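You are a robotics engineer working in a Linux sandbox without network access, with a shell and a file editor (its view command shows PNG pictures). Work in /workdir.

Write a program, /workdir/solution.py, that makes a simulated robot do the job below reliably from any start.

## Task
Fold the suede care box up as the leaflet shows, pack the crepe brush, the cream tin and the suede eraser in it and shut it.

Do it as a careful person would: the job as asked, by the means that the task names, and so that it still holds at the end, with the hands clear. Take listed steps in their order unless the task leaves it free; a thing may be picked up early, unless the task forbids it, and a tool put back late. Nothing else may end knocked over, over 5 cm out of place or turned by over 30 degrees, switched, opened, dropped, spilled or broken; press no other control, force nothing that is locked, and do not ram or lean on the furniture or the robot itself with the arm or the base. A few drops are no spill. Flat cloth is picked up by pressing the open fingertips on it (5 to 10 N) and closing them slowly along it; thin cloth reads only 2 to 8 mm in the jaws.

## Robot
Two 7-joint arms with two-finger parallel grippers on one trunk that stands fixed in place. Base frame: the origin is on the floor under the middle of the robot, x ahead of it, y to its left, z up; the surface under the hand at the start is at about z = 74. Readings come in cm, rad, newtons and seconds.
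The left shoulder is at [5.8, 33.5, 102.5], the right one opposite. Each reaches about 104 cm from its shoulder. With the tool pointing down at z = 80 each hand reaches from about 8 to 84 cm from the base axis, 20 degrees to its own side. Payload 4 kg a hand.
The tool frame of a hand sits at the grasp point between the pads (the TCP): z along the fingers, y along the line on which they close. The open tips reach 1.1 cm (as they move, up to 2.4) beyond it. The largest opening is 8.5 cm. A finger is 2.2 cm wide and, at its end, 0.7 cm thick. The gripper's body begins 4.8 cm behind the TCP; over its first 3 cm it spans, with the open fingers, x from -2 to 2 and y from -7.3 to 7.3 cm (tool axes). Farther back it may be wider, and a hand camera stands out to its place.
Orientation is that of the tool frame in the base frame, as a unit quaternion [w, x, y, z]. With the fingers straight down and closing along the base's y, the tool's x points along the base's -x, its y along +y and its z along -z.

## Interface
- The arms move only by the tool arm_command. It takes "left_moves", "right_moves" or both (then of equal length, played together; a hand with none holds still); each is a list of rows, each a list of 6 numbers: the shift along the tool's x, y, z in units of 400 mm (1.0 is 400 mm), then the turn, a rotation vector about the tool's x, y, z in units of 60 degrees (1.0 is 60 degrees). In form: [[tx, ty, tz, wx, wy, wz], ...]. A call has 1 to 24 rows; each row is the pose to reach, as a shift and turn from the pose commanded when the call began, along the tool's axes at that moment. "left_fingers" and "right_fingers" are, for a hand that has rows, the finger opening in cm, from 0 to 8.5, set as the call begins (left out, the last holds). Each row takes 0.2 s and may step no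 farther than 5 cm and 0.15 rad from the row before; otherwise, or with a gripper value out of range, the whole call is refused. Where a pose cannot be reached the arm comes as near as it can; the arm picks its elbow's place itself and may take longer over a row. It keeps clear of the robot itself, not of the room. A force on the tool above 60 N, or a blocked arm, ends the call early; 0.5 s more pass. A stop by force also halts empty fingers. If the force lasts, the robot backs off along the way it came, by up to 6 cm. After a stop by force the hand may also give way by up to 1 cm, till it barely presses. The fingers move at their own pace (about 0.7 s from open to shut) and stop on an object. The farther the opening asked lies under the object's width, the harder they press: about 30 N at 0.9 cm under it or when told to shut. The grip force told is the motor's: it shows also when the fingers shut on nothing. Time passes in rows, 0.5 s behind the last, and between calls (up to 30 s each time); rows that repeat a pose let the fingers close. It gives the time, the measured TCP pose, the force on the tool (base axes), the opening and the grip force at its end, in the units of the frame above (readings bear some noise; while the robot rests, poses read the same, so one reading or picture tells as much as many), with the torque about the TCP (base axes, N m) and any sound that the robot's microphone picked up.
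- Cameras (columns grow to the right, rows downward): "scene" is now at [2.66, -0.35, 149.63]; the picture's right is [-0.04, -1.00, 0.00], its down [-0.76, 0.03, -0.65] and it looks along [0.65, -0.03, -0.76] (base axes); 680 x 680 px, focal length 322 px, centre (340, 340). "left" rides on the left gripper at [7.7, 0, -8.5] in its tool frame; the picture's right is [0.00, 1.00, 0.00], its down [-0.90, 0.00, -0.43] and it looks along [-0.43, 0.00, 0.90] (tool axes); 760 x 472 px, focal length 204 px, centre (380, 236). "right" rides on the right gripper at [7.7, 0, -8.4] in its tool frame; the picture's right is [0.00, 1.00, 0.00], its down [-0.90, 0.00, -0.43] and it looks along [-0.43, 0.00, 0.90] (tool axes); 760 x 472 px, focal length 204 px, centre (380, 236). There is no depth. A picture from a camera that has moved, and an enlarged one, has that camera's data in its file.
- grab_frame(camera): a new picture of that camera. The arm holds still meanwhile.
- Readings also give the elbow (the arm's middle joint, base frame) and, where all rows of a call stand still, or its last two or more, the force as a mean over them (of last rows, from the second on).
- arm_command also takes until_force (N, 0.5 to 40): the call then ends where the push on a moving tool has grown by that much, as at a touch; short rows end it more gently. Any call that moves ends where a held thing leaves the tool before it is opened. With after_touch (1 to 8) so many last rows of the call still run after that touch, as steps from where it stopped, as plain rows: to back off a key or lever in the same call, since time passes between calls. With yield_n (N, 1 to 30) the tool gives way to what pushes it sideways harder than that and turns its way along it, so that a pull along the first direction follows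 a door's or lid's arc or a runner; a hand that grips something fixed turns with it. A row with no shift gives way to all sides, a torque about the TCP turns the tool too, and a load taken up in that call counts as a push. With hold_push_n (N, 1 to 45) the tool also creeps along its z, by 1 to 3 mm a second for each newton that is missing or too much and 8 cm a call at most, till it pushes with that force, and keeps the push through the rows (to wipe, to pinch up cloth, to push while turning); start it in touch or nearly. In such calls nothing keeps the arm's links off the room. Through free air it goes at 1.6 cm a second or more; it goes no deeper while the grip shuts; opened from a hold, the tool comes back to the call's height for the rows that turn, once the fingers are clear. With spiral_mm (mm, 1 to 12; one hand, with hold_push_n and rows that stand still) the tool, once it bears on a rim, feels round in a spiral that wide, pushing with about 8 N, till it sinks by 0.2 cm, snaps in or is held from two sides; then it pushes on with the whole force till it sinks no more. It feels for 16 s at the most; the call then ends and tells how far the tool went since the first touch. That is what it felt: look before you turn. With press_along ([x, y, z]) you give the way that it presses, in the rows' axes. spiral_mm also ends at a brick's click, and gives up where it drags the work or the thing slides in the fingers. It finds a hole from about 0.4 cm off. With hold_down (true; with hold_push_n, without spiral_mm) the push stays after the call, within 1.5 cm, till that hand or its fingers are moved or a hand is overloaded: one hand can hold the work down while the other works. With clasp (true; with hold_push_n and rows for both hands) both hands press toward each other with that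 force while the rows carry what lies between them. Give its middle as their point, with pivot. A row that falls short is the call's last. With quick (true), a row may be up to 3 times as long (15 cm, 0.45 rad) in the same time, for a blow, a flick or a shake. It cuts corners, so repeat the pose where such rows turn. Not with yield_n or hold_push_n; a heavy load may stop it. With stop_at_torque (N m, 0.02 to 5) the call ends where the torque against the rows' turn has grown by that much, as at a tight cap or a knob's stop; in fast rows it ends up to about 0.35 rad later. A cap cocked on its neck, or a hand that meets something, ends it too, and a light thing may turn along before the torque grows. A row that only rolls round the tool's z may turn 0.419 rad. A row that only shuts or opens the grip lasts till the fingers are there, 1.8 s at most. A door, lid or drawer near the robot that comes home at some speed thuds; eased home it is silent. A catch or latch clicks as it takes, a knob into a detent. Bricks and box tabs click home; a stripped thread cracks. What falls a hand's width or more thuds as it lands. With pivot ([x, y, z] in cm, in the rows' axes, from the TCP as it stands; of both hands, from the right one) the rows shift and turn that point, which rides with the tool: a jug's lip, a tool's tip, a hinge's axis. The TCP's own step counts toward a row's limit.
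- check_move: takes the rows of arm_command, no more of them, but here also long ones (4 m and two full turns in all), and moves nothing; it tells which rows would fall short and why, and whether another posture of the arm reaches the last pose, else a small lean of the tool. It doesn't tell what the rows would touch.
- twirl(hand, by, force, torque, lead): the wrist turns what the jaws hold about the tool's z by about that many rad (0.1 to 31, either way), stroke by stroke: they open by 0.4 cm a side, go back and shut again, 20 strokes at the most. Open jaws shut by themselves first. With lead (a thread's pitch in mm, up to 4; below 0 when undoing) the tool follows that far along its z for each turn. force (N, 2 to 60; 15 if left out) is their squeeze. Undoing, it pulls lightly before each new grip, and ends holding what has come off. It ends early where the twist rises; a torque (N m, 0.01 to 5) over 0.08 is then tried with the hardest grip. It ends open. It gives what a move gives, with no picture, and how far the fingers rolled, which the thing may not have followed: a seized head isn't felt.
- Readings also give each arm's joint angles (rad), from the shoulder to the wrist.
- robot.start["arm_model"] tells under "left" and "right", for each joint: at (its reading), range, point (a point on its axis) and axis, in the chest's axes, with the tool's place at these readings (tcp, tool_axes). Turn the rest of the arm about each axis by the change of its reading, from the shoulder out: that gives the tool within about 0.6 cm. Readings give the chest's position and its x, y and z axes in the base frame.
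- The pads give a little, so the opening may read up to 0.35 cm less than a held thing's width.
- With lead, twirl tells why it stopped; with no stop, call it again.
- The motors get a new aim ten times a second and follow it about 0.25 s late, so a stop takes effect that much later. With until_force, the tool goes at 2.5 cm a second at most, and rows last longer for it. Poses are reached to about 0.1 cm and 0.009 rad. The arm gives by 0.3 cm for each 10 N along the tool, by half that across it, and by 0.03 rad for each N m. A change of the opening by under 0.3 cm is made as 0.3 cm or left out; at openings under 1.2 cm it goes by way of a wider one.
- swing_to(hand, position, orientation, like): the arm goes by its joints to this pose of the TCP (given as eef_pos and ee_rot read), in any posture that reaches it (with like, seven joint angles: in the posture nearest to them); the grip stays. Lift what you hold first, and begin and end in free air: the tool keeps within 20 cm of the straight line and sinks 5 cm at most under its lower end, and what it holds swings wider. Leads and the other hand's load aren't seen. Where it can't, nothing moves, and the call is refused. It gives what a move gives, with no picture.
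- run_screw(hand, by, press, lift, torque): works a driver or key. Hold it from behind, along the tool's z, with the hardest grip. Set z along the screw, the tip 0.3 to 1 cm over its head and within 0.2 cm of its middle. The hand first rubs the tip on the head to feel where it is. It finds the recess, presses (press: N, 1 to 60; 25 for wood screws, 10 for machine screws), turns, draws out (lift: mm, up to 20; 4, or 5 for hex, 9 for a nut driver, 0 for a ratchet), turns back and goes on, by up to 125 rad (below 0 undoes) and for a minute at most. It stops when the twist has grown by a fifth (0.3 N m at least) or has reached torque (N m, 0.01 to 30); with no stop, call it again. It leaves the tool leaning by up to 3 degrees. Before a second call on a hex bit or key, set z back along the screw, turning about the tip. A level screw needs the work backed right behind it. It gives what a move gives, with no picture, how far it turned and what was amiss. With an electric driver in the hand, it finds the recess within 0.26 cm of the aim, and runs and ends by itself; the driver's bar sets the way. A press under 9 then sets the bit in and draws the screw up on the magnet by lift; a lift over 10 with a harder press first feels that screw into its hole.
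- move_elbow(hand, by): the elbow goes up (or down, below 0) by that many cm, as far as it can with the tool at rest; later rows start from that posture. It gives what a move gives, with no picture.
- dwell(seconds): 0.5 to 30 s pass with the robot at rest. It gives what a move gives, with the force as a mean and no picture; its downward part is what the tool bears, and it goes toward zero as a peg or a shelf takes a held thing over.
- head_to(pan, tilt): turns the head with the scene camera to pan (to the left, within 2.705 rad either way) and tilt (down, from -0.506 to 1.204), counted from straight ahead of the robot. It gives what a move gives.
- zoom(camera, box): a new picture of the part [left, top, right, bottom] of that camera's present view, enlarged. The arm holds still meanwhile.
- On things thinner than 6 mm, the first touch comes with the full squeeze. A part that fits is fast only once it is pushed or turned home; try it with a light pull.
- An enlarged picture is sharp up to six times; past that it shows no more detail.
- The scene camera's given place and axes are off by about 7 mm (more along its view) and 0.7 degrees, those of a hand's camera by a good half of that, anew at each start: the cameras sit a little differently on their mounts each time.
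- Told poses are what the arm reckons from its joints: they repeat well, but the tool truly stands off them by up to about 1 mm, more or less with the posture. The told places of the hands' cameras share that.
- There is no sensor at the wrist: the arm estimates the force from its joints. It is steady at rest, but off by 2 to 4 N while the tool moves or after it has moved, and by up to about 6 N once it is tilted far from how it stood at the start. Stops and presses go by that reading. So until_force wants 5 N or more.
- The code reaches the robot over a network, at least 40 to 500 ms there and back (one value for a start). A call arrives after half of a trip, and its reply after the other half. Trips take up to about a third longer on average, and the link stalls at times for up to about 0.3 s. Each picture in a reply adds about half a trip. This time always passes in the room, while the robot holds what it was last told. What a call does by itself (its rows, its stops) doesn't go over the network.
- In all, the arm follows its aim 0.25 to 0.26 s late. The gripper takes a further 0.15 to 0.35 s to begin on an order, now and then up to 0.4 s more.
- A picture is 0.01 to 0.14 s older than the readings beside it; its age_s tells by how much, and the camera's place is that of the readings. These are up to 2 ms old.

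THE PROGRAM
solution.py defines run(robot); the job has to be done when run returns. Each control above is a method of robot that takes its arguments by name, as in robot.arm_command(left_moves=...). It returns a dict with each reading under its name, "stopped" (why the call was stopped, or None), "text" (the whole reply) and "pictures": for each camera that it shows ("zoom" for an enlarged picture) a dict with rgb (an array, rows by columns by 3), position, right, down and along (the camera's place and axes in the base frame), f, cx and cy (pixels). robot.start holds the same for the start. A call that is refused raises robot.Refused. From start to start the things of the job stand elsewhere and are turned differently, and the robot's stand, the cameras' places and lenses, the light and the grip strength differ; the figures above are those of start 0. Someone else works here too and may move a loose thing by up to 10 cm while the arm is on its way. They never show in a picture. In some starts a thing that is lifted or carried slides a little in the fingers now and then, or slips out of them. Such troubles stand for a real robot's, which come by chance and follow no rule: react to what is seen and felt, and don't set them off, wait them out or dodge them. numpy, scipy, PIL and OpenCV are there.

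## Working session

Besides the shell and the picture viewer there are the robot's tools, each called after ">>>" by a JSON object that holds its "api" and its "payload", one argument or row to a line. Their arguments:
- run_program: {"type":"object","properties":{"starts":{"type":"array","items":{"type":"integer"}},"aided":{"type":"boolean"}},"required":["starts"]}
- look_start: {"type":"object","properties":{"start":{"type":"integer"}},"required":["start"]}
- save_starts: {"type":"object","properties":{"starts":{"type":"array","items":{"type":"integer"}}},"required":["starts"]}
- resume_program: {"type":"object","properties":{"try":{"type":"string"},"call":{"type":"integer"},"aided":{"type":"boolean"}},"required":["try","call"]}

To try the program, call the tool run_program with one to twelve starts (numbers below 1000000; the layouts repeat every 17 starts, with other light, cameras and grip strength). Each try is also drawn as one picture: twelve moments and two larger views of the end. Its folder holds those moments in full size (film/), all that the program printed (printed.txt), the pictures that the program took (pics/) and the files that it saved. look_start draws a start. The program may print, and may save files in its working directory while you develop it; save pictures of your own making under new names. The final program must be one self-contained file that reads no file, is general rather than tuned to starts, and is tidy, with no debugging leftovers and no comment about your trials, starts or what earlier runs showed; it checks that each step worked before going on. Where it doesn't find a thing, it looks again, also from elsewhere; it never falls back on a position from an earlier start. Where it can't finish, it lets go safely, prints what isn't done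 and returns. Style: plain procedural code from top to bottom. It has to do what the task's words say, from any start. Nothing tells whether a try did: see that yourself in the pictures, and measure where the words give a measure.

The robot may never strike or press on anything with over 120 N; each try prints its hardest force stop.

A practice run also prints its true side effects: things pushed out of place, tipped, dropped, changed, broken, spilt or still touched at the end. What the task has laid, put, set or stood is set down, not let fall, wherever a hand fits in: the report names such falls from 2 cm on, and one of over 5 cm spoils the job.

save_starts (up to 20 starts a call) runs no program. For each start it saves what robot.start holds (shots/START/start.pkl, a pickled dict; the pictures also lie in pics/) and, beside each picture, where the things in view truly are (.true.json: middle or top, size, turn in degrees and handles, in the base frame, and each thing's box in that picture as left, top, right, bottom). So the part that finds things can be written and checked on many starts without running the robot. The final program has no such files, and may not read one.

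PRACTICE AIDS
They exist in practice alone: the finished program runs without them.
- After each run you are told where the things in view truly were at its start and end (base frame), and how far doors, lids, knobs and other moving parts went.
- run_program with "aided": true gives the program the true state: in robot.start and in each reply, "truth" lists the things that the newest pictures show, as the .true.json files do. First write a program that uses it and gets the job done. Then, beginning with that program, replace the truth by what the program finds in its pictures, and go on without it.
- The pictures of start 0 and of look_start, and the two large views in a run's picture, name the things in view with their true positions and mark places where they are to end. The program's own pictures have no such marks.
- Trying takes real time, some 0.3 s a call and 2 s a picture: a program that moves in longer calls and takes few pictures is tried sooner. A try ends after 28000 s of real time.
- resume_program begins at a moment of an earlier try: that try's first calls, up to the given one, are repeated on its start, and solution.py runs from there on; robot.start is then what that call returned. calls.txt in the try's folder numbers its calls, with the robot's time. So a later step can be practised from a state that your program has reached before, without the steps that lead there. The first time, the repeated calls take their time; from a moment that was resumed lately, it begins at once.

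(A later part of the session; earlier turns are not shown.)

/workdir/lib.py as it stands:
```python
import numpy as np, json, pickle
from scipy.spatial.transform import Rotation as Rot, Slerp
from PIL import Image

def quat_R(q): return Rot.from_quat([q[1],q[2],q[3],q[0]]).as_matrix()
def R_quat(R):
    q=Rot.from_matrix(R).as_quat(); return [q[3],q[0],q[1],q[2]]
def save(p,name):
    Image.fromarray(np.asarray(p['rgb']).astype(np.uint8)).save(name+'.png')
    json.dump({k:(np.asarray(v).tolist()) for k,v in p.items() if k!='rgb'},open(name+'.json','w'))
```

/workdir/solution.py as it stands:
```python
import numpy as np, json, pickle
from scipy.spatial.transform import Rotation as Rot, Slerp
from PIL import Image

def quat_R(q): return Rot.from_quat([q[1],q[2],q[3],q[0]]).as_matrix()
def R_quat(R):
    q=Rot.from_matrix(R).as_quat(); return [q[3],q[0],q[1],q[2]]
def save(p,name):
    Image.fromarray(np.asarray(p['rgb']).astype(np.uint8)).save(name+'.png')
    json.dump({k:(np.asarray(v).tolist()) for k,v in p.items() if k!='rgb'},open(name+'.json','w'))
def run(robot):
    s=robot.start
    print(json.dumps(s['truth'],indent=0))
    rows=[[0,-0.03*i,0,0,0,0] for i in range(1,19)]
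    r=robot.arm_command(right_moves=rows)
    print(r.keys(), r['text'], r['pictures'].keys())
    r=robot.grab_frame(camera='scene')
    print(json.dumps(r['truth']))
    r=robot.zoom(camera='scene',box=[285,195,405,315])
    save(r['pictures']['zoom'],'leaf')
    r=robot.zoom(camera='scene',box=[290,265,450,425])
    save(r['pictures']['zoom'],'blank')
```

View /workdir/runs/002_start2/leaf.png

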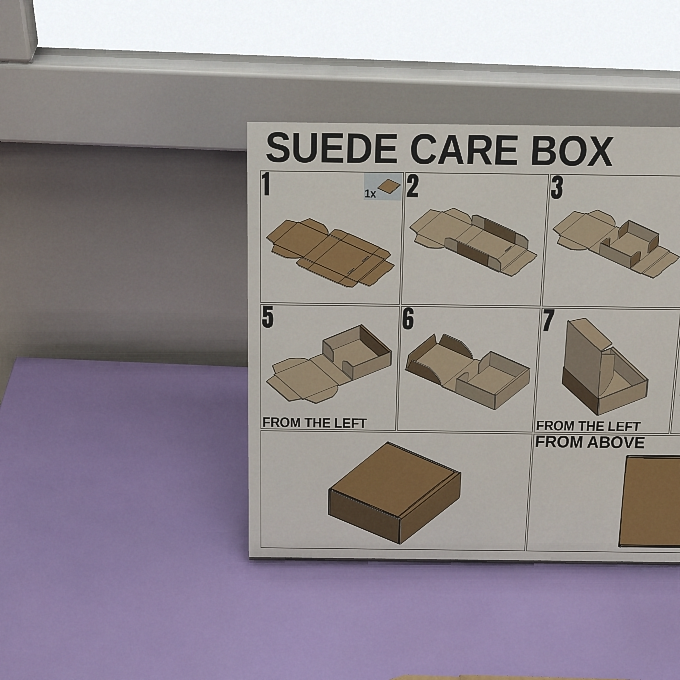

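View /workdir/runs/002_start2/film.png

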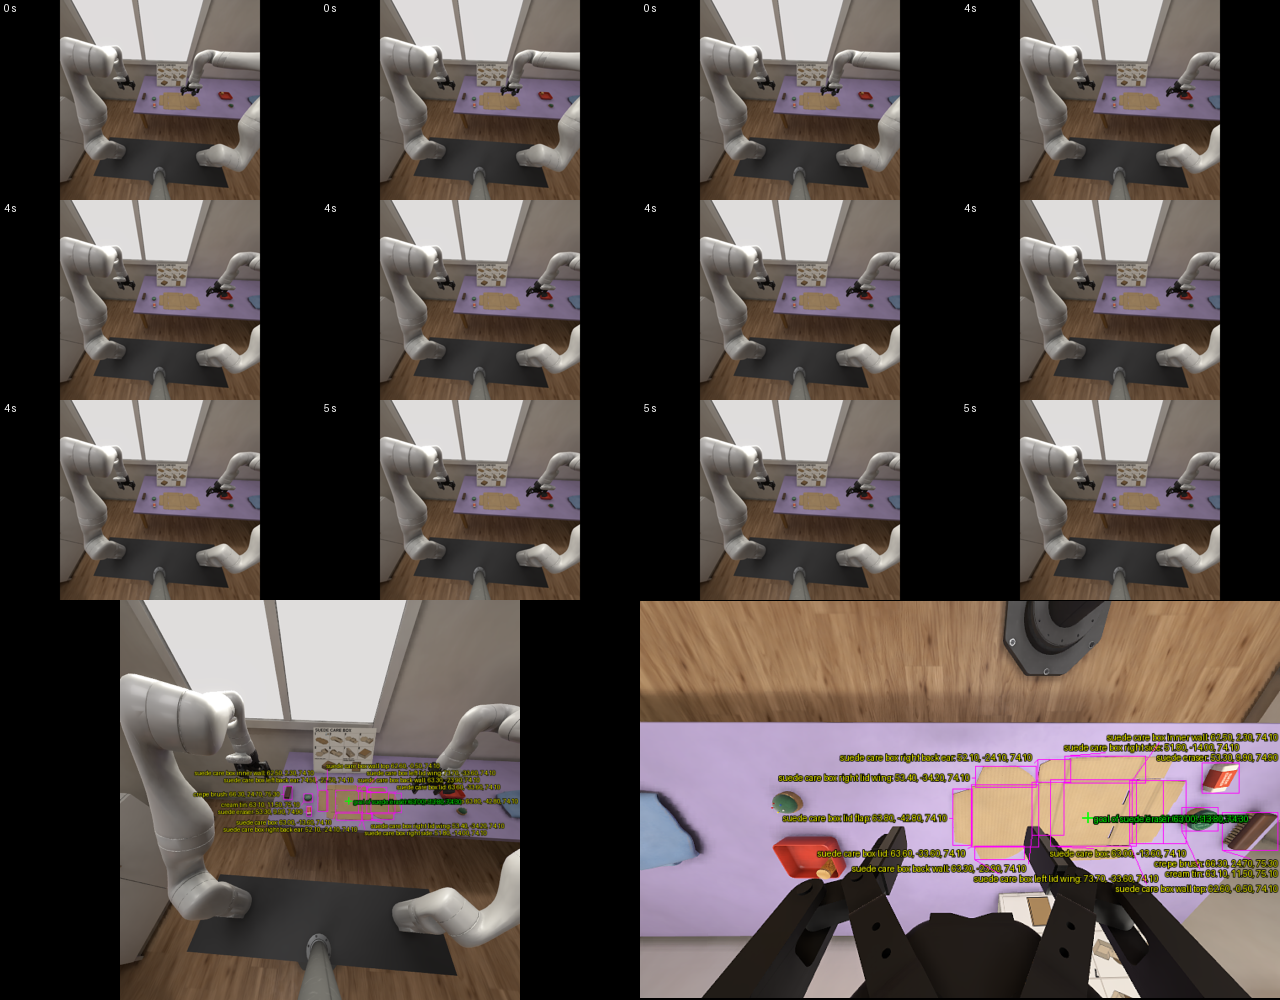

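```bash
cd /workdir && cat >> lib.py <<'EOF'

class S: pass
def init(robot):
    S.robot=robot; S.r=robot.start
    S.cmd={h:(np.array(S.r[h+'_eef_pos'],float),quat_R(S.r[h+'_ee_rot'])) for h in('left','right')}
def meas(h): return np.array(S.r[h+'_eef_pos'],float),quat_R(S.r[h+'_ee_rot'])
def unit(v):
    v=np.array(v,float); return v/np.linalg.norm(v)
def frame(z,y=None,x=None):
    z=unit(z)
    if y is not None:
        y=np.array(y,float); y=unit(y-z*(y@z)); x=np.cross(y,z)
    else:
        x=np.array(x,float); x=unit(x-z*(x@z)); y=np.cross(z,x)
    return np.column_stack([x,y,z])
def go(left=None,right=None,step=4.0,turn=0.14,lf=None,rf=None,hold=0,**kw):
    ways={h:(w if isinstance(w,list) else [w]) for h,w in(('left',left),('right',right)) if w is not None}
    n=max(len(w) for w in ways.values())
    dense={h:[] for h in ways}; prev={h:S.cmd[h] for h in ways}
    for i in range(n):
        nxt={h:w[min(i,len(w)-1)] for h,w in ways.items()}
        k=1
        for h in ways:
            k=max(k,np.ceil(np.linalg.norm(np.array(nxt[h][0])-prev[h][0])/step),np.ceil(Rot.from_matrix(prev[h][1].T@nxt[h][1]).magnitude()/turn))
        for h in ways:
            rv=Rot.from_matrix(prev[h][1].T@nxt[h][1]).as_rotvec()
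            for j in range(1,int(k)+1):
                dense[h].append((prev[h][0]+(np.array(nxt[h][0])-prev[h][0])*j/k,prev[h][1]@Rot.from_rotvec(rv*j/k).as_matrix()))
            prev[h]=dense[h][-1]
    for h in ways: dense[h]+=[dense[h][-1]]*hold
    N=len(next(iter(dense.values())))
    for a in range(0,N,24):
        args=dict(kw)
        for h in ways:
            p0,R0=S.cmd[h]
            args[h+'_moves']=[list(R0.T@(p-p0)/40)+list(Rot.from_matrix(R0.T@R).as_rotvec()/(np.pi/3)) for p,R in dense[h][a:a+24]]
        if a==0:
            if lf is not None: args['left_fingers']=lf
            if rf is not None: args['right_fingers']=rf
        S.r=S.robot.arm_command(**args)
        for h in ways: S.cmd[h]=dense[h][a:a+24][-1]
        if S.r['stopped']:
            print('STOP',S.r['stopped'])
            for h in ways: S.cmd[h]=meas(h)
            return False
    return True
EOF
cat lib.py > solution.py; cat >> solution.py <<'EOF'
def run(robot):
    init(robot)
    D=frame([0,0,-1],y=[0,1,0])
    a=np.radians(25.5)
    # camera looking straight down
    Rd=frame([-np.sin(a),0,-np.cos(a)],y=[0,1,0])
    for i,y in enumerate([-3,-20,-36]):
        cam=np.array([58,y,100.])
        go(right=(cam-Rd@[7.7,0,-8.5],Rd),rf=8.5)
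        r=robot.zoom(camera='right',box=[230,100,530,400]); save(r['pictures']['zoom'],f'top{i}')
    a=np.radians(45)
    Rl=frame([np.sin(a),0,-np.cos(a)],y=[0,1,0])
    go(right=([70,-13,93],Rl))
    r=robot.grab_frame(camera='right'); save(r['pictures']['right'],'leafh')
    r=robot.zoom(camera='right',box=[240,100,520,340]); save(r['pictures']['zoom'],'leafz')
    go(right=([50,-45,100],D))
    r=robot.zoom(camera='scene',box=[325,205,438,318]); save(r['pictures']['zoom'],'leaf')
    r=robot.zoom(camera='scene',box=[325,260,485,420]); save(r['pictures']['zoom'],'blank')
EOF
```

```text
(no output)
```

>>> {"api": "run_program", "payload": {
  "starts": [2],
  "aided": true
}}

```text
start 2: the program ran to its end; ended at 14 s after 12 calls; force stops 0; side effects: none; picture: runs/003_start2/film.png
truly, at the start (base frame, cm): suede care box middle [63.0, -13.6, 74.1], turned -178.0 degrees; crepe brush middle [66.3, 24.7, 75.3], turned -1.0 degrees; suede care box inside top [63.0, -13.8, 74.3], turned -178.0 degrees; cream tin middle [63.1, 11.5, 75.1], turned 102.0 degrees; suede eraser middle [53.3, 9.9, 74.9], turned 9.0 degrees; suede care box right back ear middle [52.1, -24.1, 74.1], turned to 0.0 degrees (shut 90.0, open 0.0); suede care box right side middle [51.8, -14.0, 74.1], turned to -0.0 degrees (shut 90.0, open 0.0); suede care box right lid wing middle [53.4, -34.2, 74.1], turned to 0.0 degrees (shut 90.0, open 0.0); suede care box back wall middle [63.3, -23.9, 74.1], turned to -0.0 degrees (shut 90.0, open 0.0); suede care box right front ear middle [51.5, -3.7, 74.1], turned to -0.0 degrees (shut 90.0, open 0.0); suede care box lid middle [63.6, -33.6, 74.1], turned to 0.0 degrees (shut 90.0, open 0.0); suede care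 box front wall middle [62.7, -3.4, 74.1], turned to -0.0 degrees (shut 90.0, open 0.0); suede care box wall top middle [62.6, -0.5, 74.1], turned to -0.0 degrees (shut 90.0, open 0.0); suede care box left back ear middle [74.5, -23.5, 74.1], turned to 0.0 degrees (shut 90.0, open 0.0); suede care box lid flap middle [63.8, -42.8, 74.1], turned to 0.0 degrees (shut 90.0, open 0.0); suede care box left side middle [74.2, -13.3, 74.1], turned to -0.0 degrees (shut 90.0, open 0.0)
truly, at the end (base frame, cm): suede care box middle [63.0, -13.6, 74.1], turned -178.0 degrees; crepe brush middle [66.3, 24.7, 75.3], turned -1.0 degrees; suede care box inside top [63.0, -13.8, 74.3], turned -178.0 degrees; cream tin middle [63.1, 11.5, 75.1], turned 102.0 degrees; suede eraser middle [53.3, 9.9, 74.9], turned 9.0 degrees; suede care box right lid wing middle [53.4, -34.2, 74.1], turned to 0.0 degrees (shut 90.0, open 0.0); suede care box lid flap middle [63.8, -42.8, 74.1], turned to 0.0 degrees (shut 90.0, open 0.0); suede care box lid middle [63.6, -33.6, 74.1], turned to 0.0 degrees (shut 90.0, open 0.0); suede care box right back ear middle [52.1, -24.1, 74.1], turned to 0.0 degrees (shut 90.0, open 0.0); suede care box back wall middle [63.3, -23.9, 74.1], turned to -0.0 degrees (shut 90.0, open 0.0); suede care box left lid wing middle [73.7, -33.6, 74.1], turned to 0.0 degrees (shut 90.0, open 0.0); suede care box inner wall middle [62.5, 2.3, 74.1], turned to -0.0 degrees (shut 90.0, open 0.0); suede care box right side middle [51.8, -14.0, 74.1], turned to -0.0 degrees (shut 90.0, open 0.0); suede care box wall top middle [62.6, -0.5, 74.1], turned to -0.0 degrees (shut 90.0, open 0.0); pincushion middle [59.0, -81.0, 75.5], turned -90.0 degrees; suede care box left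 back ear middle [74.5, -23.5, 74.1], turned to 0.0 degrees (shut 90.0, open 0.0)
truly, parts that move: suede care box right back ear turns from 90 (shut) to 0 (open) degrees: 0 at the start, 0 to 0 on the way, 0 at the end; suede care box right side turns from 90 (shut) to 0 (open) degrees: -0 at the start, -0 to -0 on the way, -0 at the end; suede care box right lid wing turns from 90 (shut) to 0 (open) degrees: 0 at the start, 0 to 0 on the way, 0 at the end; suede care box back wall turns from 90 (shut) to 0 (open) degrees: -0 at the start, -0 to -0 on the way, -0 at the end; suede care box right front ear turns from 90 (shut) to 0 (open) degrees: -0 at the start, -0 to -0 on the way, -0 at the end; suede care box lid turns from 90 (shut) to 0 (open) degrees: 0 at the start, 0 to 0 on the way, 0 at the end; suede care box front wall turns from 90 (shut) to 0 (open) degrees: -0 at the start, -0 to -0 on the way, -0 at the end; suede care box wall top turns from 90 (shut) to 0 (open) degrees: -0 at the start, -0 to -0 on the way, -0 at the end
```

```bash
cd /workdir && python3 -c "
from PIL import Image
a=Image.open('runs/003_start2/leaf.png').resize((1360,1360),Image.LANCZOS).crop((0,0,1360,1000)); a.save('v/a.png')
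b=Image.open('runs/003_start2/leafz.png').rotate(180); print(b.size); b.save('v/b.png')
W=Image.new('RGB',(2280,760))
for i in range(3): W.paste(Image.open(f'runs/003_start2/top{2-i}.png'),(760*i,0))
W.save('v/c.png')
"
```

```text
(760, 472)
```

View /workdir/v/a.png

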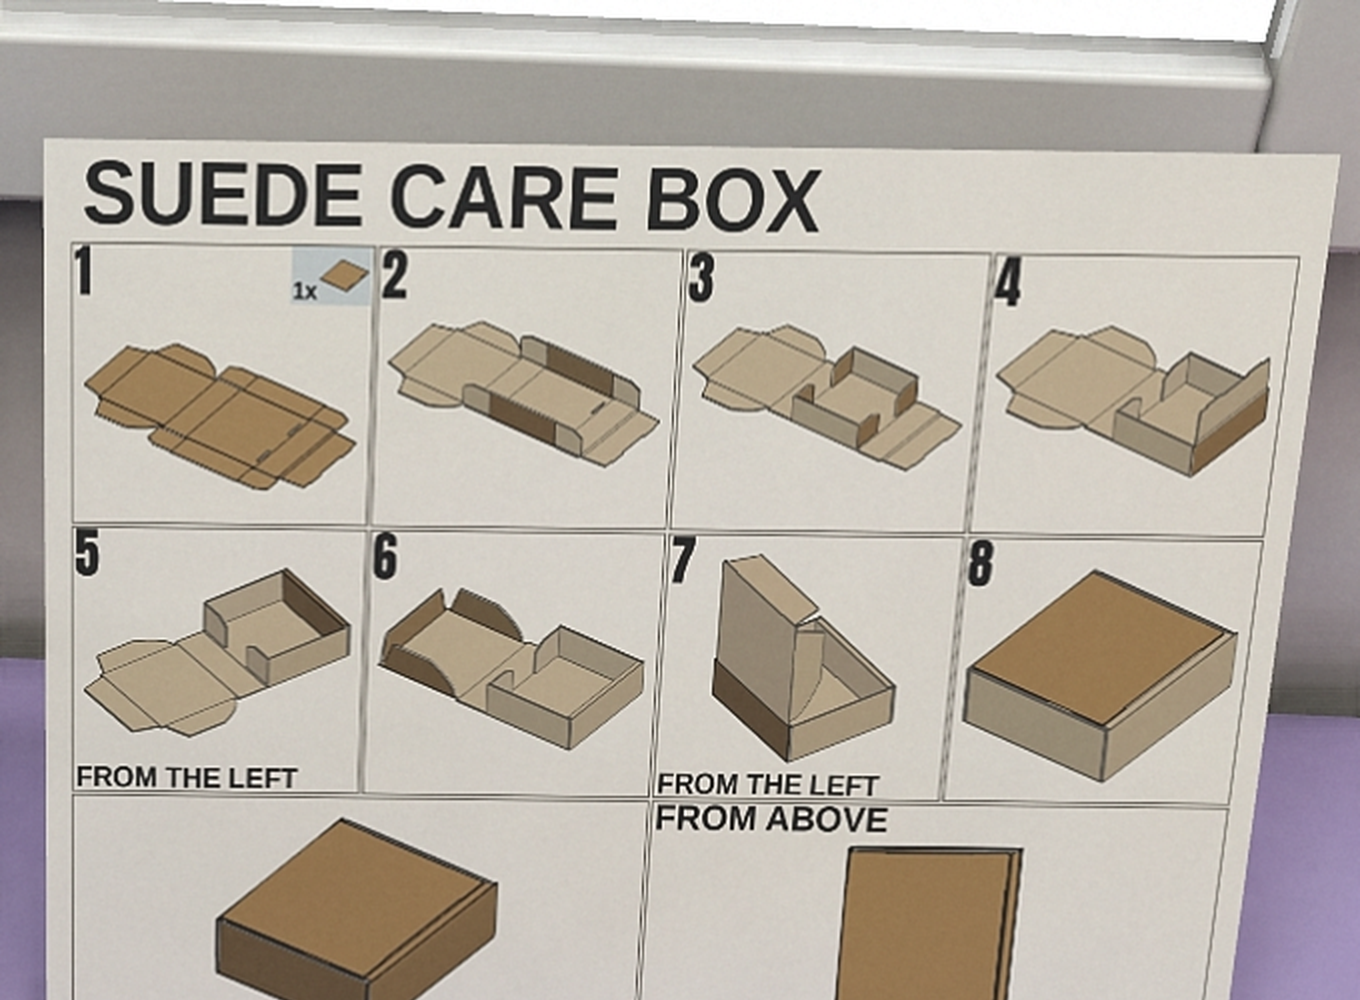

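View /workdir/v/b.png

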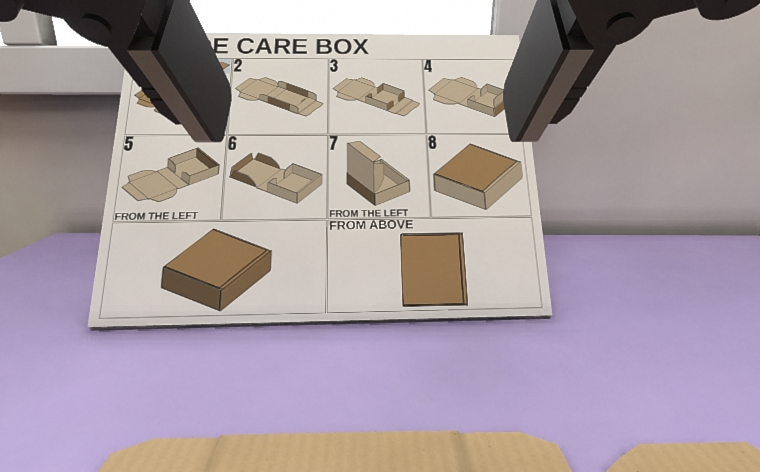

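View /workdir/v/c.png

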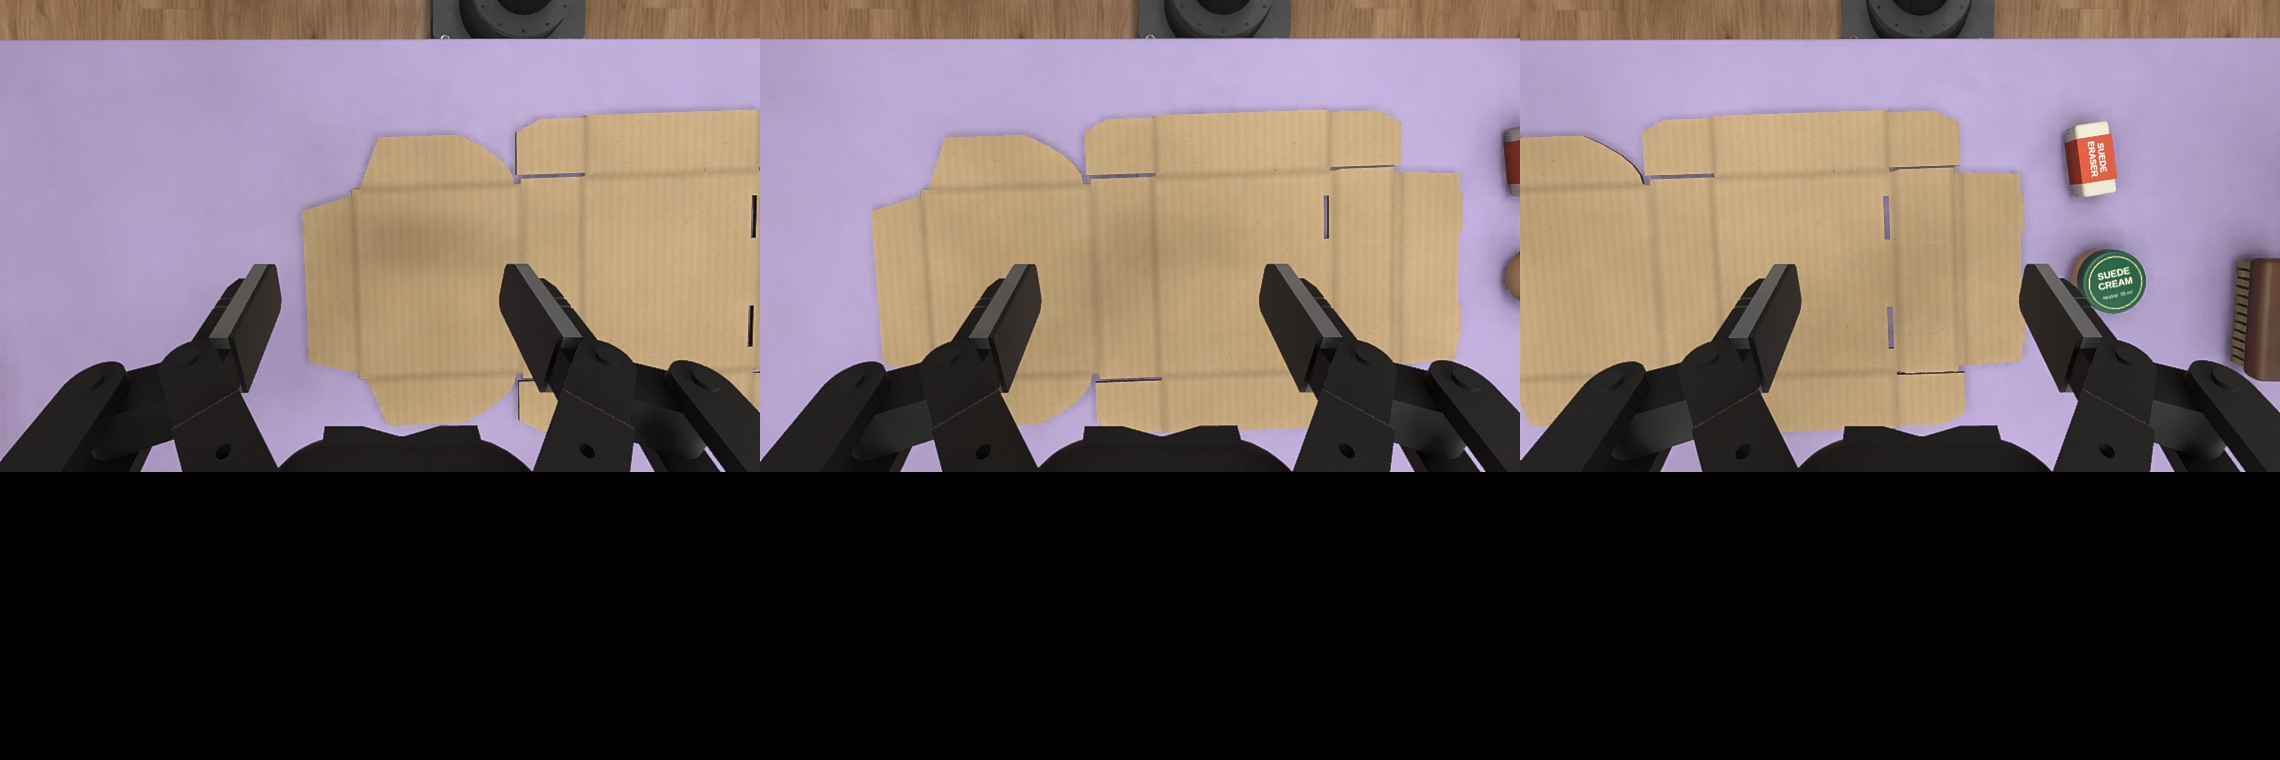

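```bash
cd /workdir && cat > ortho.py <<'EOF'
import numpy as np, json, cv2, glob
from PIL import Image
def load(n):
    d={k:np.array(v) for k,v in json.load(open(n+'.json')).items()}; d['rgb']=np.array(Image.open(n+'.png').convert('RGB')); return d
def proj(p,P):
    d=P-p['position']; z=d@p['along']
    return p['cx']+p['f']*(d@p['right'])/z, p['cy']+p['f']*(d@p['down'])/z
if __name__=='__main__':
    # hinge places, averaged over all layouts
    acc={}
    for s in range(17):
        T={}
        for f in glob.glob(f'shots/{s}/pics/*.true.json'):
            for t in json.load(open(f))['things']: T[t['name']]=t
        b=T['suede care box']; a=np.radians(b['yaw']-180); c=np.array(b['centre'][:2])
        if 'suede care box lid' in T and 'suede care box wall top' in T:
            d=np.array(T['suede care box wall top']['centre'])-T['suede care box lid']['centre']; a=np.arctan2(-d[0],d[1])
        R=np.array([[np.cos(a),np.sin(a)],[-np.sin(a),np.cos(a)]])
        for n,t in T.items():
            if 'pivot' in t: acc.setdefault(n,[]).append(np.r_[R@(t['pivot'][:2]-c),R@(t['centre'][:2]-c),R@(t.get('handles',[t['centre']])[0][:2]-c)])
    for n,v in acc.items(): print(n,len(v),np.mean(v,0).round(2))
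    a=np.radians(1.8); c=np.array([63.0,-13.6,74.3]); k=32
    V,U=np.meshgrid(np.arange(-33,21,1/k),np.arange(-15,15,1/k))
    P=c+U[...,None]*[np.cos(a),np.sin(a),0]+V[...,None]*[-np.sin(a),np.cos(a),0]
    p=load('runs/003_start2/top1'); x,y=proj(p,P)
    im=cv2.remap(p['rgb'],(x-.5).astype('f4'),(y-.5).astype('f4'),cv2.INTER_CUBIC)
    for v in range(-32,21,2):
        cv2.line(im,((v+33)*k,0),((v+33)*k,2000),(0,90,255) if v%10==0 else (120,120,120),1); cv2.putText(im,str(v),((v+33)*k+2,12),0,.45,(0,0,0))
    for u in range(-14,15,2):
        cv2.line(im,(0,(u+15)*k),(3000,(u+15)*k),(0,90,255) if u%10==0 else (120,120,120),1); cv2.putText(im,str(u),(0,(u+15)*k-2),0,.45,(0,0,0))
    Image.fromarray(im).save('v/a.png')
EOF
python3 ortho.py
```

```text
suede care box right side 17 [ -8.66  -0.   -11.21   0.   -11.21   0.  ]
suede care box right front ear 17 [-11.27   7.32 -11.21  10.26 -10.77  12.53]
suede care box right back ear 17 [-11.28  -7.33 -11.2  -10.17 -10.78 -12.37]
suede care box front wall 16 [0.000e+00 7.670e+00 1.000e-02 1.023e+01 1.000e-02 1.023e+01]
suede care box back wall 17 [-0.000e+00 -7.670e+00  1.000e-02 -1.024e+01  1.000e-02 -1.024e+01]
suede care box wall top 12 [-1.000e-02  1.276e+01  0.000e+00  1.312e+01  0.000e+00  1.312e+01]
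suede care box inner wall 11 [1.000e-02 1.344e+01 2.000e-02 1.597e+01 1.000e-02 1.766e+01]
suede care box right lid wing 17 [ -8.21 -19.92 -10.16 -20.24 -11.71 -21.42]
suede care box left side 13 [ 8.640e+00  0.000e+00  1.121e+01 -1.000e-02  1.121e+01 -1.000e-02]
suede care box lid 16 [ 0.000e+00 -1.275e+01  1.000e-02 -1.992e+01  1.000e-02 -1.992e+01]
suede care box left front ear 3 [11.27  7.3  11.23 10.26 10.2  12.49]
suede care box left back ear 14 [ 11.28  -7.33  11.21 -10.19  10.17 -12.37]
suede care box lid flap 10 [-0.000e+00 -2.707e+01 -0.000e+00 -2.919e+01  1.000e-02 -3.055e+01]
suede care box left lid wing 7 [  8.2  -19.93  10.17 -20.26  11.72 -21.44]
```

View /workdir/v/a.png

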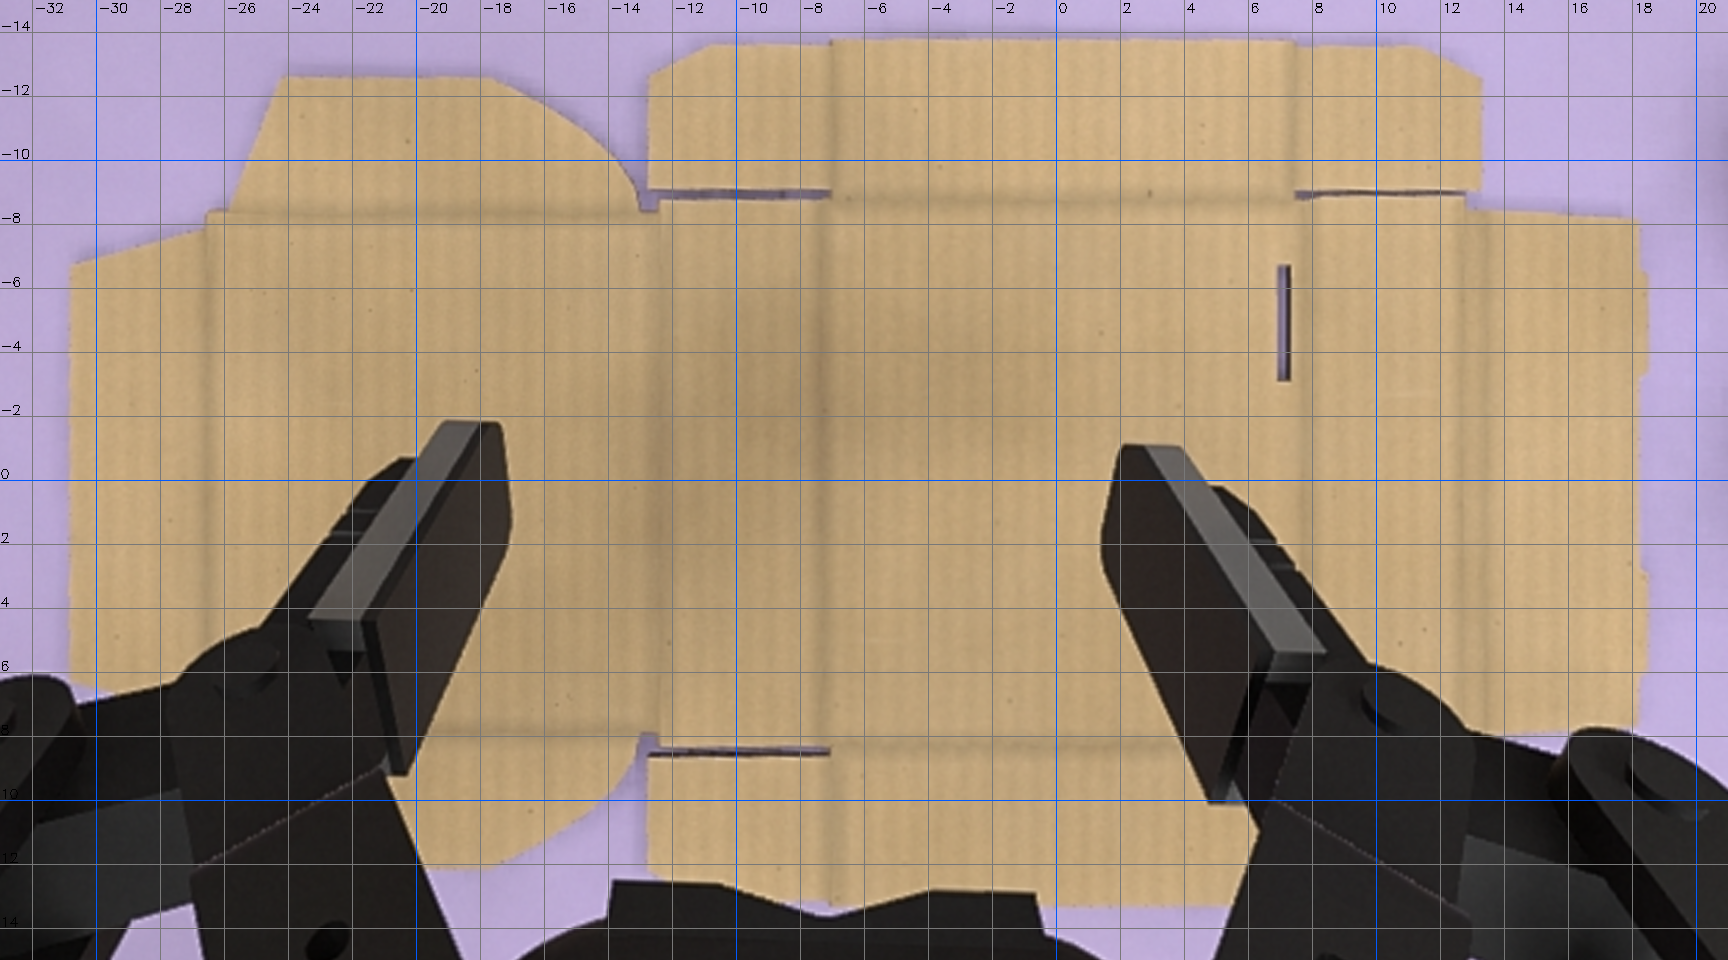

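```bash
cd /workdir && cat >> lib.py <<'EOF'

SHORT={'right side':'Sn','left side':'Sf','right front ear':'FEn','left front ear':'FEf','right back ear':'BEn','left back ear':'BEf','front wall':'FW','wall top':'WT','inner wall':'IW','back wall':'BW','lid':'Lid','lid flap':'Flap','right lid wing':'Wn','left lid wing':'Wf'}
def truth(): return {t['name'].replace('suede care box ',''):t for t in S.r.get('truth',[])}
def box_from_truth():
    T=truth(); b=T['suede care box']; a=np.radians(b['yaw']-180)
    if 'lid' in T and 'front wall' in T:
        d=np.array(T['front wall']['centre'])-T['lid']['centre']; a=np.arctan2(-d[0],d[1])
    S.o=np.array([*b['centre'][:2],74.0]); S.B=Rot.from_euler('z',a).as_matrix()
def st(tag=''):
    T=truth(); s=f"[{S.n}] {tag}: "+' '.join(f"{v}={T[k]['now']:.0f}" for k,v in SHORT.items() if k in T and abs(T[k]['now'])>0.6)
    if 'suede care box' in T:
        b=T['suede care box']; s+=f" | box {(S.B.T@(b['centre']-S.o)).round(1)} {b['yaw']} t{b['tilt']}"
    for h in('left','right'):
        p,R=meas(h); s+=f" | {h[0]} {(S.B.T@(p+R[:,2]*TIP-S.o)).round(2)} F{(S.B.T@S.r[h+'_contact_force']).round(0)} o{S.r[h+'_opening']:.1f}"
    for l in S.r['text'].split('\n'):
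        if any(w in l for w in('sound','hear','short','click')): s+=' ## '+l
    print(s)
TIP=2.4
def ori(az,lu=0,lv=0):
    "camera side toward azimuth az (deg, box frame); the hand leans by lu toward +u, lv toward +v"
    R=frame([0,0,-1],x=[np.cos(np.radians(az)),np.sin(np.radians(az)),0])
    return Rot.from_euler('y',lu,degrees=True).as_matrix()@Rot.from_euler('x',-lv,degrees=True).as_matrix()@R
def P(u,v,z,R,pt=(0,0,TIP)):
    Rb=S.B@R
    return S.o+S.B@np.array([u,v,z],float)-Rb@np.array(pt,float),Rb
def snap(name,c=(0,0,2),half=22):
    p=S.scene; d=S.o+S.B@np.array(c,float)-p['position']; z=d@p['along']
    x=p['cx']+p['f']*(d@p['right'])/z; y=p['cy']+p['f']*(d@p['down'])/z; w=half*p['f']/z
    S.r=S.robot.zoom(camera='scene',box=[int(x-w),int(y-w),int(x+w),int(y+w)]); save(S.r['pictures']['zoom'],'s%03d_'%S.n+name)
def hsnap(h,name):
    S.r=S.robot.grab_frame(camera=h); save(S.r['pictures'][h],'s%03d_'%S.n+name)
class Count:
    def __init__(s,r): s.r=r; s.start=r.start; s.Refused=r.Refused
    def __getattr__(s,k):
        f=getattr(s.r,k)
        def g(**kw):
            S.n+=1; return f(**kw)
        return g
def dev(robot,n=0):
    np.set_printoptions(suppress=True,linewidth=200)
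    S.n=n; init(Count(robot))
    S.r=S.robot.grab_frame(camera='scene'); S.scene=S.r['pictures']['scene']
    box_from_truth()
def swing(h,pose,like=None):
    kw={} if like is None else {'like':like}
    S.r=S.robot.swing_to(hand=h,position=list(map(float,pose[0])),orientation=list(map(float,R_quat(pose[1]))),**kw)
    S.cmd[h]=pose
    print('swing',h,S.r[h+'_joint angles'],(meas(h)[0]-pose[0]).round(2),S.r['stopped'])
EOF
cat > sheet.py <<'EOF'
import sys,glob,os
from PIL import Image,ImageDraw
runs=sorted(glob.glob('runs/*'))
d=runs[-1] if len(sys.argv)<2 or sys.argv[1]=='-' else [r for r in runs if os.path.basename(r).startswith(sys.argv[1])][0]
pat=sys.argv[2] if len(sys.argv)>2 else 's[0-9]*'
w=int(sys.argv[3]) if len(sys.argv)>3 else 400
fs=sorted(sum([glob.glob(f'{d}/{p}.png') for p in pat.split(',')],[]))
nc=min(len(fs),max(1,1600//w)); nr=(len(fs)+nc-1)//nc
ims=[Image.open(f).convert('RGB') for f in fs]; h=max(i.height*w//i.width for i in ims)
W=Image.new('RGB',(nc*w,nr*h))
for i,(f,im) in enumerate(zip(fs,ims)):
    im=im.resize((w,im.height*w//im.width),Image.LANCZOS); ImageDraw.Draw(im).text((3,3),os.path.basename(f)[:-4],fill=(255,255,0)); W.paste(im,(i%nc*w,i//nc*h))
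W.save('v/a.png'); print(d,len(fs))
EOF
cat > last.sh <<'EOF'
d=$(ls -d /workdir/runs/* | tail -1); cat $d/printed.txt
EOF
cat lib.py > solution.py; cat >> solution.py <<'EOF'
def run(robot):
    dev(robot)
    RL=ori(90,0,35); RR=ori(-90,0,0)
    swing('left',P(0,22,20,RL),[-0.5,0.6,0,1.5,0,1.0,1.9])
    swing('right',P(-14,-10,20,RR),[-0.5,0.6,0,1.5,0,1.0,-1.9])
    go(left=P(0,5,1.5,RL),right=P(-15.5,-4,1,RR),lf=0,rf=0); st('near')
    go(right=P(-15.5,-4,-1,RR),step=0.15,until_force=6); st('table'); print(S.r['text'])
    go(right=S.cmd['right'],hold=2); st('still')
    go(left=P(0,5,-1,RL),step=0.15,until_force=6); st('base')
    go(left=S.cmd['left'],hold=4,hold_push_n=15,hold_down=True); st('hold'); print(S.r['text'])
    snap('a')
EOF
```

```text
(no output)
```

>>> {"api": "run_program", "payload": {
  "starts": [2],
  "aided": true
}}

```text
start 2: the program ran to its end; ended at 38 s after 9 calls; force stops 0; side effects: care box is still touched; picture: runs/004_start2/film.png
truly, at the start (base frame, cm): suede care box middle [63.0, -13.6, 74.1], turned -178.0 degrees; crepe brush middle [66.3, 24.7, 75.3], turned -1.0 degrees; suede care box inside top [63.0, -13.8, 74.3], turned -178.0 degrees; cream tin middle [63.1, 11.5, 75.1], turned 102.0 degrees; suede eraser middle [53.3, 9.9, 74.9], turned 9.0 degrees; suede care box right back ear middle [52.1, -24.1, 74.1], turned to 0.0 degrees (shut 90.0, open 0.0); suede care box right side middle [51.8, -14.0, 74.1], turned to -0.0 degrees (shut 90.0, open 0.0); suede care box right lid wing middle [53.4, -34.2, 74.1], turned to 0.0 degrees (shut 90.0, open 0.0); suede care box back wall middle [63.3, -23.9, 74.1], turned to -0.0 degrees (shut 90.0, open 0.0); suede care box right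 front ear middle [51.5, -3.7, 74.1], turned to -0.0 degrees (shut 90.0, open 0.0); suede care box lid middle [63.6, -33.6, 74.1], turned to 0.0 degrees (shut 90.0, open 0.0); suede care box front wall middle [62.7, -3.4, 74.1], turned to -0.0 degrees (shut 90.0, open 0.0); suede care box wall top middle [62.6, -0.5, 74.1], turned to -0.0 degrees (shut 90.0, open 0.0); suede care box left back ear middle [74.5, -23.5, 74.1], turned to 0.0 degrees (shut 90.0, open 0.0); suede care box lid flap middle [63.8, -42.8, 74.1], turned to 0.0 degrees (shut 90.0, open 0.0); suede care box left side middle [74.2, -13.3, 74.1], turned to -0.0 degrees (shut 90.0, open 0.0)
truly, at the end (base frame, cm): suede care box middle [63.3, -14.3, 74.1], turned -178.0 degrees; crepe brush middle [66.3, 24.7, 75.3], turned -1.0 degrees; suede care box inside top [63.3, -14.4, 74.3], turned -178.0 degrees; cream tin middle [63.1, 11.5, 75.1], turned 102.0 degrees; suede eraser middle [53.3, 9.9, 74.9], turned 9.0 degrees; suede care box front wall middle [63.0, -4.1, 74.2], turned to 0.0 degrees (shut 90.0, open 0.0); suede care box right side middle [52.1, -14.6, 74.2], turned to 0.0 degrees (shut 90.0, open 0.0); suede care box wall top middle [62.9, -1.2, 74.2], turned to -0.0 degrees (shut 90.0, open 0.0); suede care box right back ear middle [52.3, -24.8, 74.2], turned to 0.0 degrees (shut 90.0, open 0.0); suede care box inner wall middle [62.8, 1.7, 74.2], turned to -0.0 degrees (shut 90.0, open 0.0); suede care box left front ear middle [74.2, -3.7, 74.2], turned to 0.0 degrees (shut 90.0, open 0.0); suede care box right front ear middle [51.8, -4.3, 74.2], turned to 0.0 degrees (shut 90.0, open 0.0); suede care box left side middle [74.5, -14.0, 74.2], turned to 0.0 degrees (shut 90.0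, open 0.0); suede care box back wall middle [63.5, -24.5, 74.2], turned to 0.0 degrees (shut 90.0, open 0.0); suede care box right lid wing middle [53.7, -34.8, 74.2], turned to 0.0 degrees (shut 90.0, open 0.0); suede care box left back ear middle [74.7, -24.1, 74.2], turned to 0.0 degrees (shut 90.0, open 0.0)
truly, parts that move: suede care box right back ear turns from 90 (shut) to 0 (open) degrees: 0 at the start, 0 to 0 on the way, 0 at the end; suede care box right side turns from 90 (shut) to 0 (open) degrees: -0 at the start, -0 to -0 on the way, 0 at the end; suede care box right lid wing turns from 90 (shut) to 0 (open) degrees: 0 at the start, 0 to 0 on the way, 0 at the end; suede care box back wall turns from 90 (shut) to 0 (open) degrees: -0 at the start, -0 to -0 on the way, 0 at the end; suede care box right front ear turns from 90 (shut) to 0 (open) degrees: -0 at the start, -0 to -0 on the way, 0 at the end; suede care box lid turns from 90 (shut) to 0 (open) degrees: 0 at the start, 0 to 0 on the way, 0 at the end; suede care box front wall turns from 90 (shut) to 0 (open) degrees: -0 at the start, -0 to -0 on the way, 0 at the end; suede care box wall top turns from 90 (shut) to 0 (open) degrees: -0 at the start, -0 to -0 on the way, -0 at the end
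-15.54  -3.98  -0.01] F[-1. -1.  2.] o0.0
clock: 32.5
left_eef_pos: [62.76, -7.21, 77.45]
left_ee_rot: [0.215, 0.664, 0.685, -0.209]
left_contact_force: [2.4, 0.0, -0.8]
left_moment: [-0.21, 0.37, -0.2]
left_opening: 0.0
left_finger_force: 25.5
left_joint angles: [0.548, 1.073, 0.351, 1.227, 1.986, -0.96, 1.881]
left_elbow: [37.9, 14.22, 122.4]
right_eef_pos: [47.58, -18.05, 76.39]
right_ee_rot: [-0.002, 0.716, -0.698, 0.0]
right_contact_force: [-1.2, -1.2, 2.4]
right_moment: [0.18, -0.16, 0.13]
right_opening: 0.0
right_finger_force: 26.3
right_joint angles: [0.138, 0.749, -0.302, 1.866, 0.375, 0.579, -2.224]
right_elbow: [34.3, -29.59, 133.5]
right joints allow a turn about the tool's z of: [2.094, -5.934]
chest position: [-0.01, 0.0, 102.47]
chest axes: [[1.0, 0.0, 0.0], [0.0, 1.0, 0.0], [0.0, 0.0, 1.0]]
head pan, tilt: [0.063, 0.894]
stopped in row 9 (right hand): the force on the tool changed by as much as was asked; the commanded pose now lies on the row's line, as far along as the tool got
[6] still:  | box [0.  0.  0.1] -178.0 t0 | l [-0.05  5.02  1.49] F[ 2. -0. -1.] o0.0 | r [-15.54  -3.98  -0.01] F[-1. -1.  2.] o0.0
STOP stopped in row 9 (left hand): the force on the tool changed by as much as was asked; the commanded pose now lies on the row's line, as far along as the tool got
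[7] base:  | box [-0.  -0.1  0.1] -178.0 t0 | l [0.05 5.02 0.93] F[ 3. -1. -1.] o0.0 | r [-15.53  -3.98  -0.01] F[-1. -1.  2.] o0.0
[8] hold:  | box [ 0.3 -0.7  0.1] -178.0 t0 | l [0.3  4.34 0.87] F[-2.  6. 14.] o0.0 | r [-15.56  -3.97   0.  ] F[-1. -1.  2.] o0.0
clock: 37.7
left_eef_pos: [63.11, -7.87, 76.83]
left_ee_rot: [0.219, 0.664, 0.684, -0.208]
left_contact_force: [-2.5, 6.4, 14.0]
left_mean force: [-0.85, 4.41, 9.46]
left_still pressing with: 15
left_moment: [-0.08, 0.14, 0.06]
left_opening: 0.0
left_finger_force: 21.9
left_joint angles: [0.552, 1.091, 0.344, 1.208, 1.979, -0.946, 1.881]
left_elbow: [38.2, 13.9, 121.7]
right_eef_pos: [47.56, -18.04, 76.4]
right_ee_rot: [-0.002, 0.716, -0.698, 0.0]
right_contact_force: [-1.3, -1.4, 2.2]
right_mean force: [-1.35, -1.33, 2.16]
right_moment: [0.19, -0.15, 0.13]
right_opening: 0.0
right_finger_force: 25.4
right_joint angles: [0.138, 0.749, -0.302, 1.866, 0.375, 0.578, -2.224]
right_elbow: [34.3, -29.59, 133.5]
left joints allow a turn about the tool's z of: [1.745, -4.887]
chest position: [-0.04, 0.02, 102.47]
chest axes: [[1.0, 0.0, 0.0004], [0.0, 1.0, -0.0002], [-0.0004, 0.0002, 1.0]]
head pan, tilt: [0.063, 0.894]
```

```bash
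cd /workdir && cat >> lib.py <<'EOF'
import builtins
def print(*a,**k):
    with open('log.txt','a') as f: builtins.print(*a,file=f)
def low_pt(R):
    "the lowest edge/corner of the shut fingertips"
    s=lambda a: 0 if abs(a)<0.02 else -np.sign(a)
    return (1.1*s(R[2,0]),0.7*s(R[2,1]),TIP)
def shift(h,d): return S.cmd[h][0]+S.B@np.array(d,float),S.cmd[h][1]
EOF
cat > last.sh <<'EOF'
d=$(ls -d /workdir/runs/* | tail -1); cat $d/log.txt; tail -5 $d/printed.txt
EOF
cat lib.py > solution.py; cat >> solution.py <<'EOF'
def run(robot):
    dev(robot)
    RL=ori(90,0,35); RR=ori(-90,0,0)
    swing('left',P(0,22,20,RL),[-0.5,0.6,0,1.5,0,1.0,1.9])
    swing('right',P(-14,-10,20,RR),[-0.5,0.6,0,1.5,0,1.0,-1.9])
    go(left=P(0,5,1.5,RL,low_pt(RL)),right=P(-15.5,-4,1,RR),lf=0,rf=0); st('near')
    go(left=P(0,5,-0.2,RL,low_pt(RL)),right=P(-15.5,-4,0.04,RR),step=0.4); st('down')
    for d in (0.2,0.1,0,-0.1,-0.2):
        go(right=P(-13.77-0.7-d,-4,0.04,RR),step=0.3); st(f'in {d}')
    for a in (5,10,20,30,40,50,60):
        t=np.radians(a); r=5.12-0.2
        go(right=P(-8.65-r*np.cos(t)-0.7,-4,0.04+r*np.sin(t),RR),step=0.3); st(f'arc {a}')
    snap('a')
    go(right=shift('right',[-4,0,0]),step=1); st('release')
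    snap('b')
EOF
```

```text
(no output)
```

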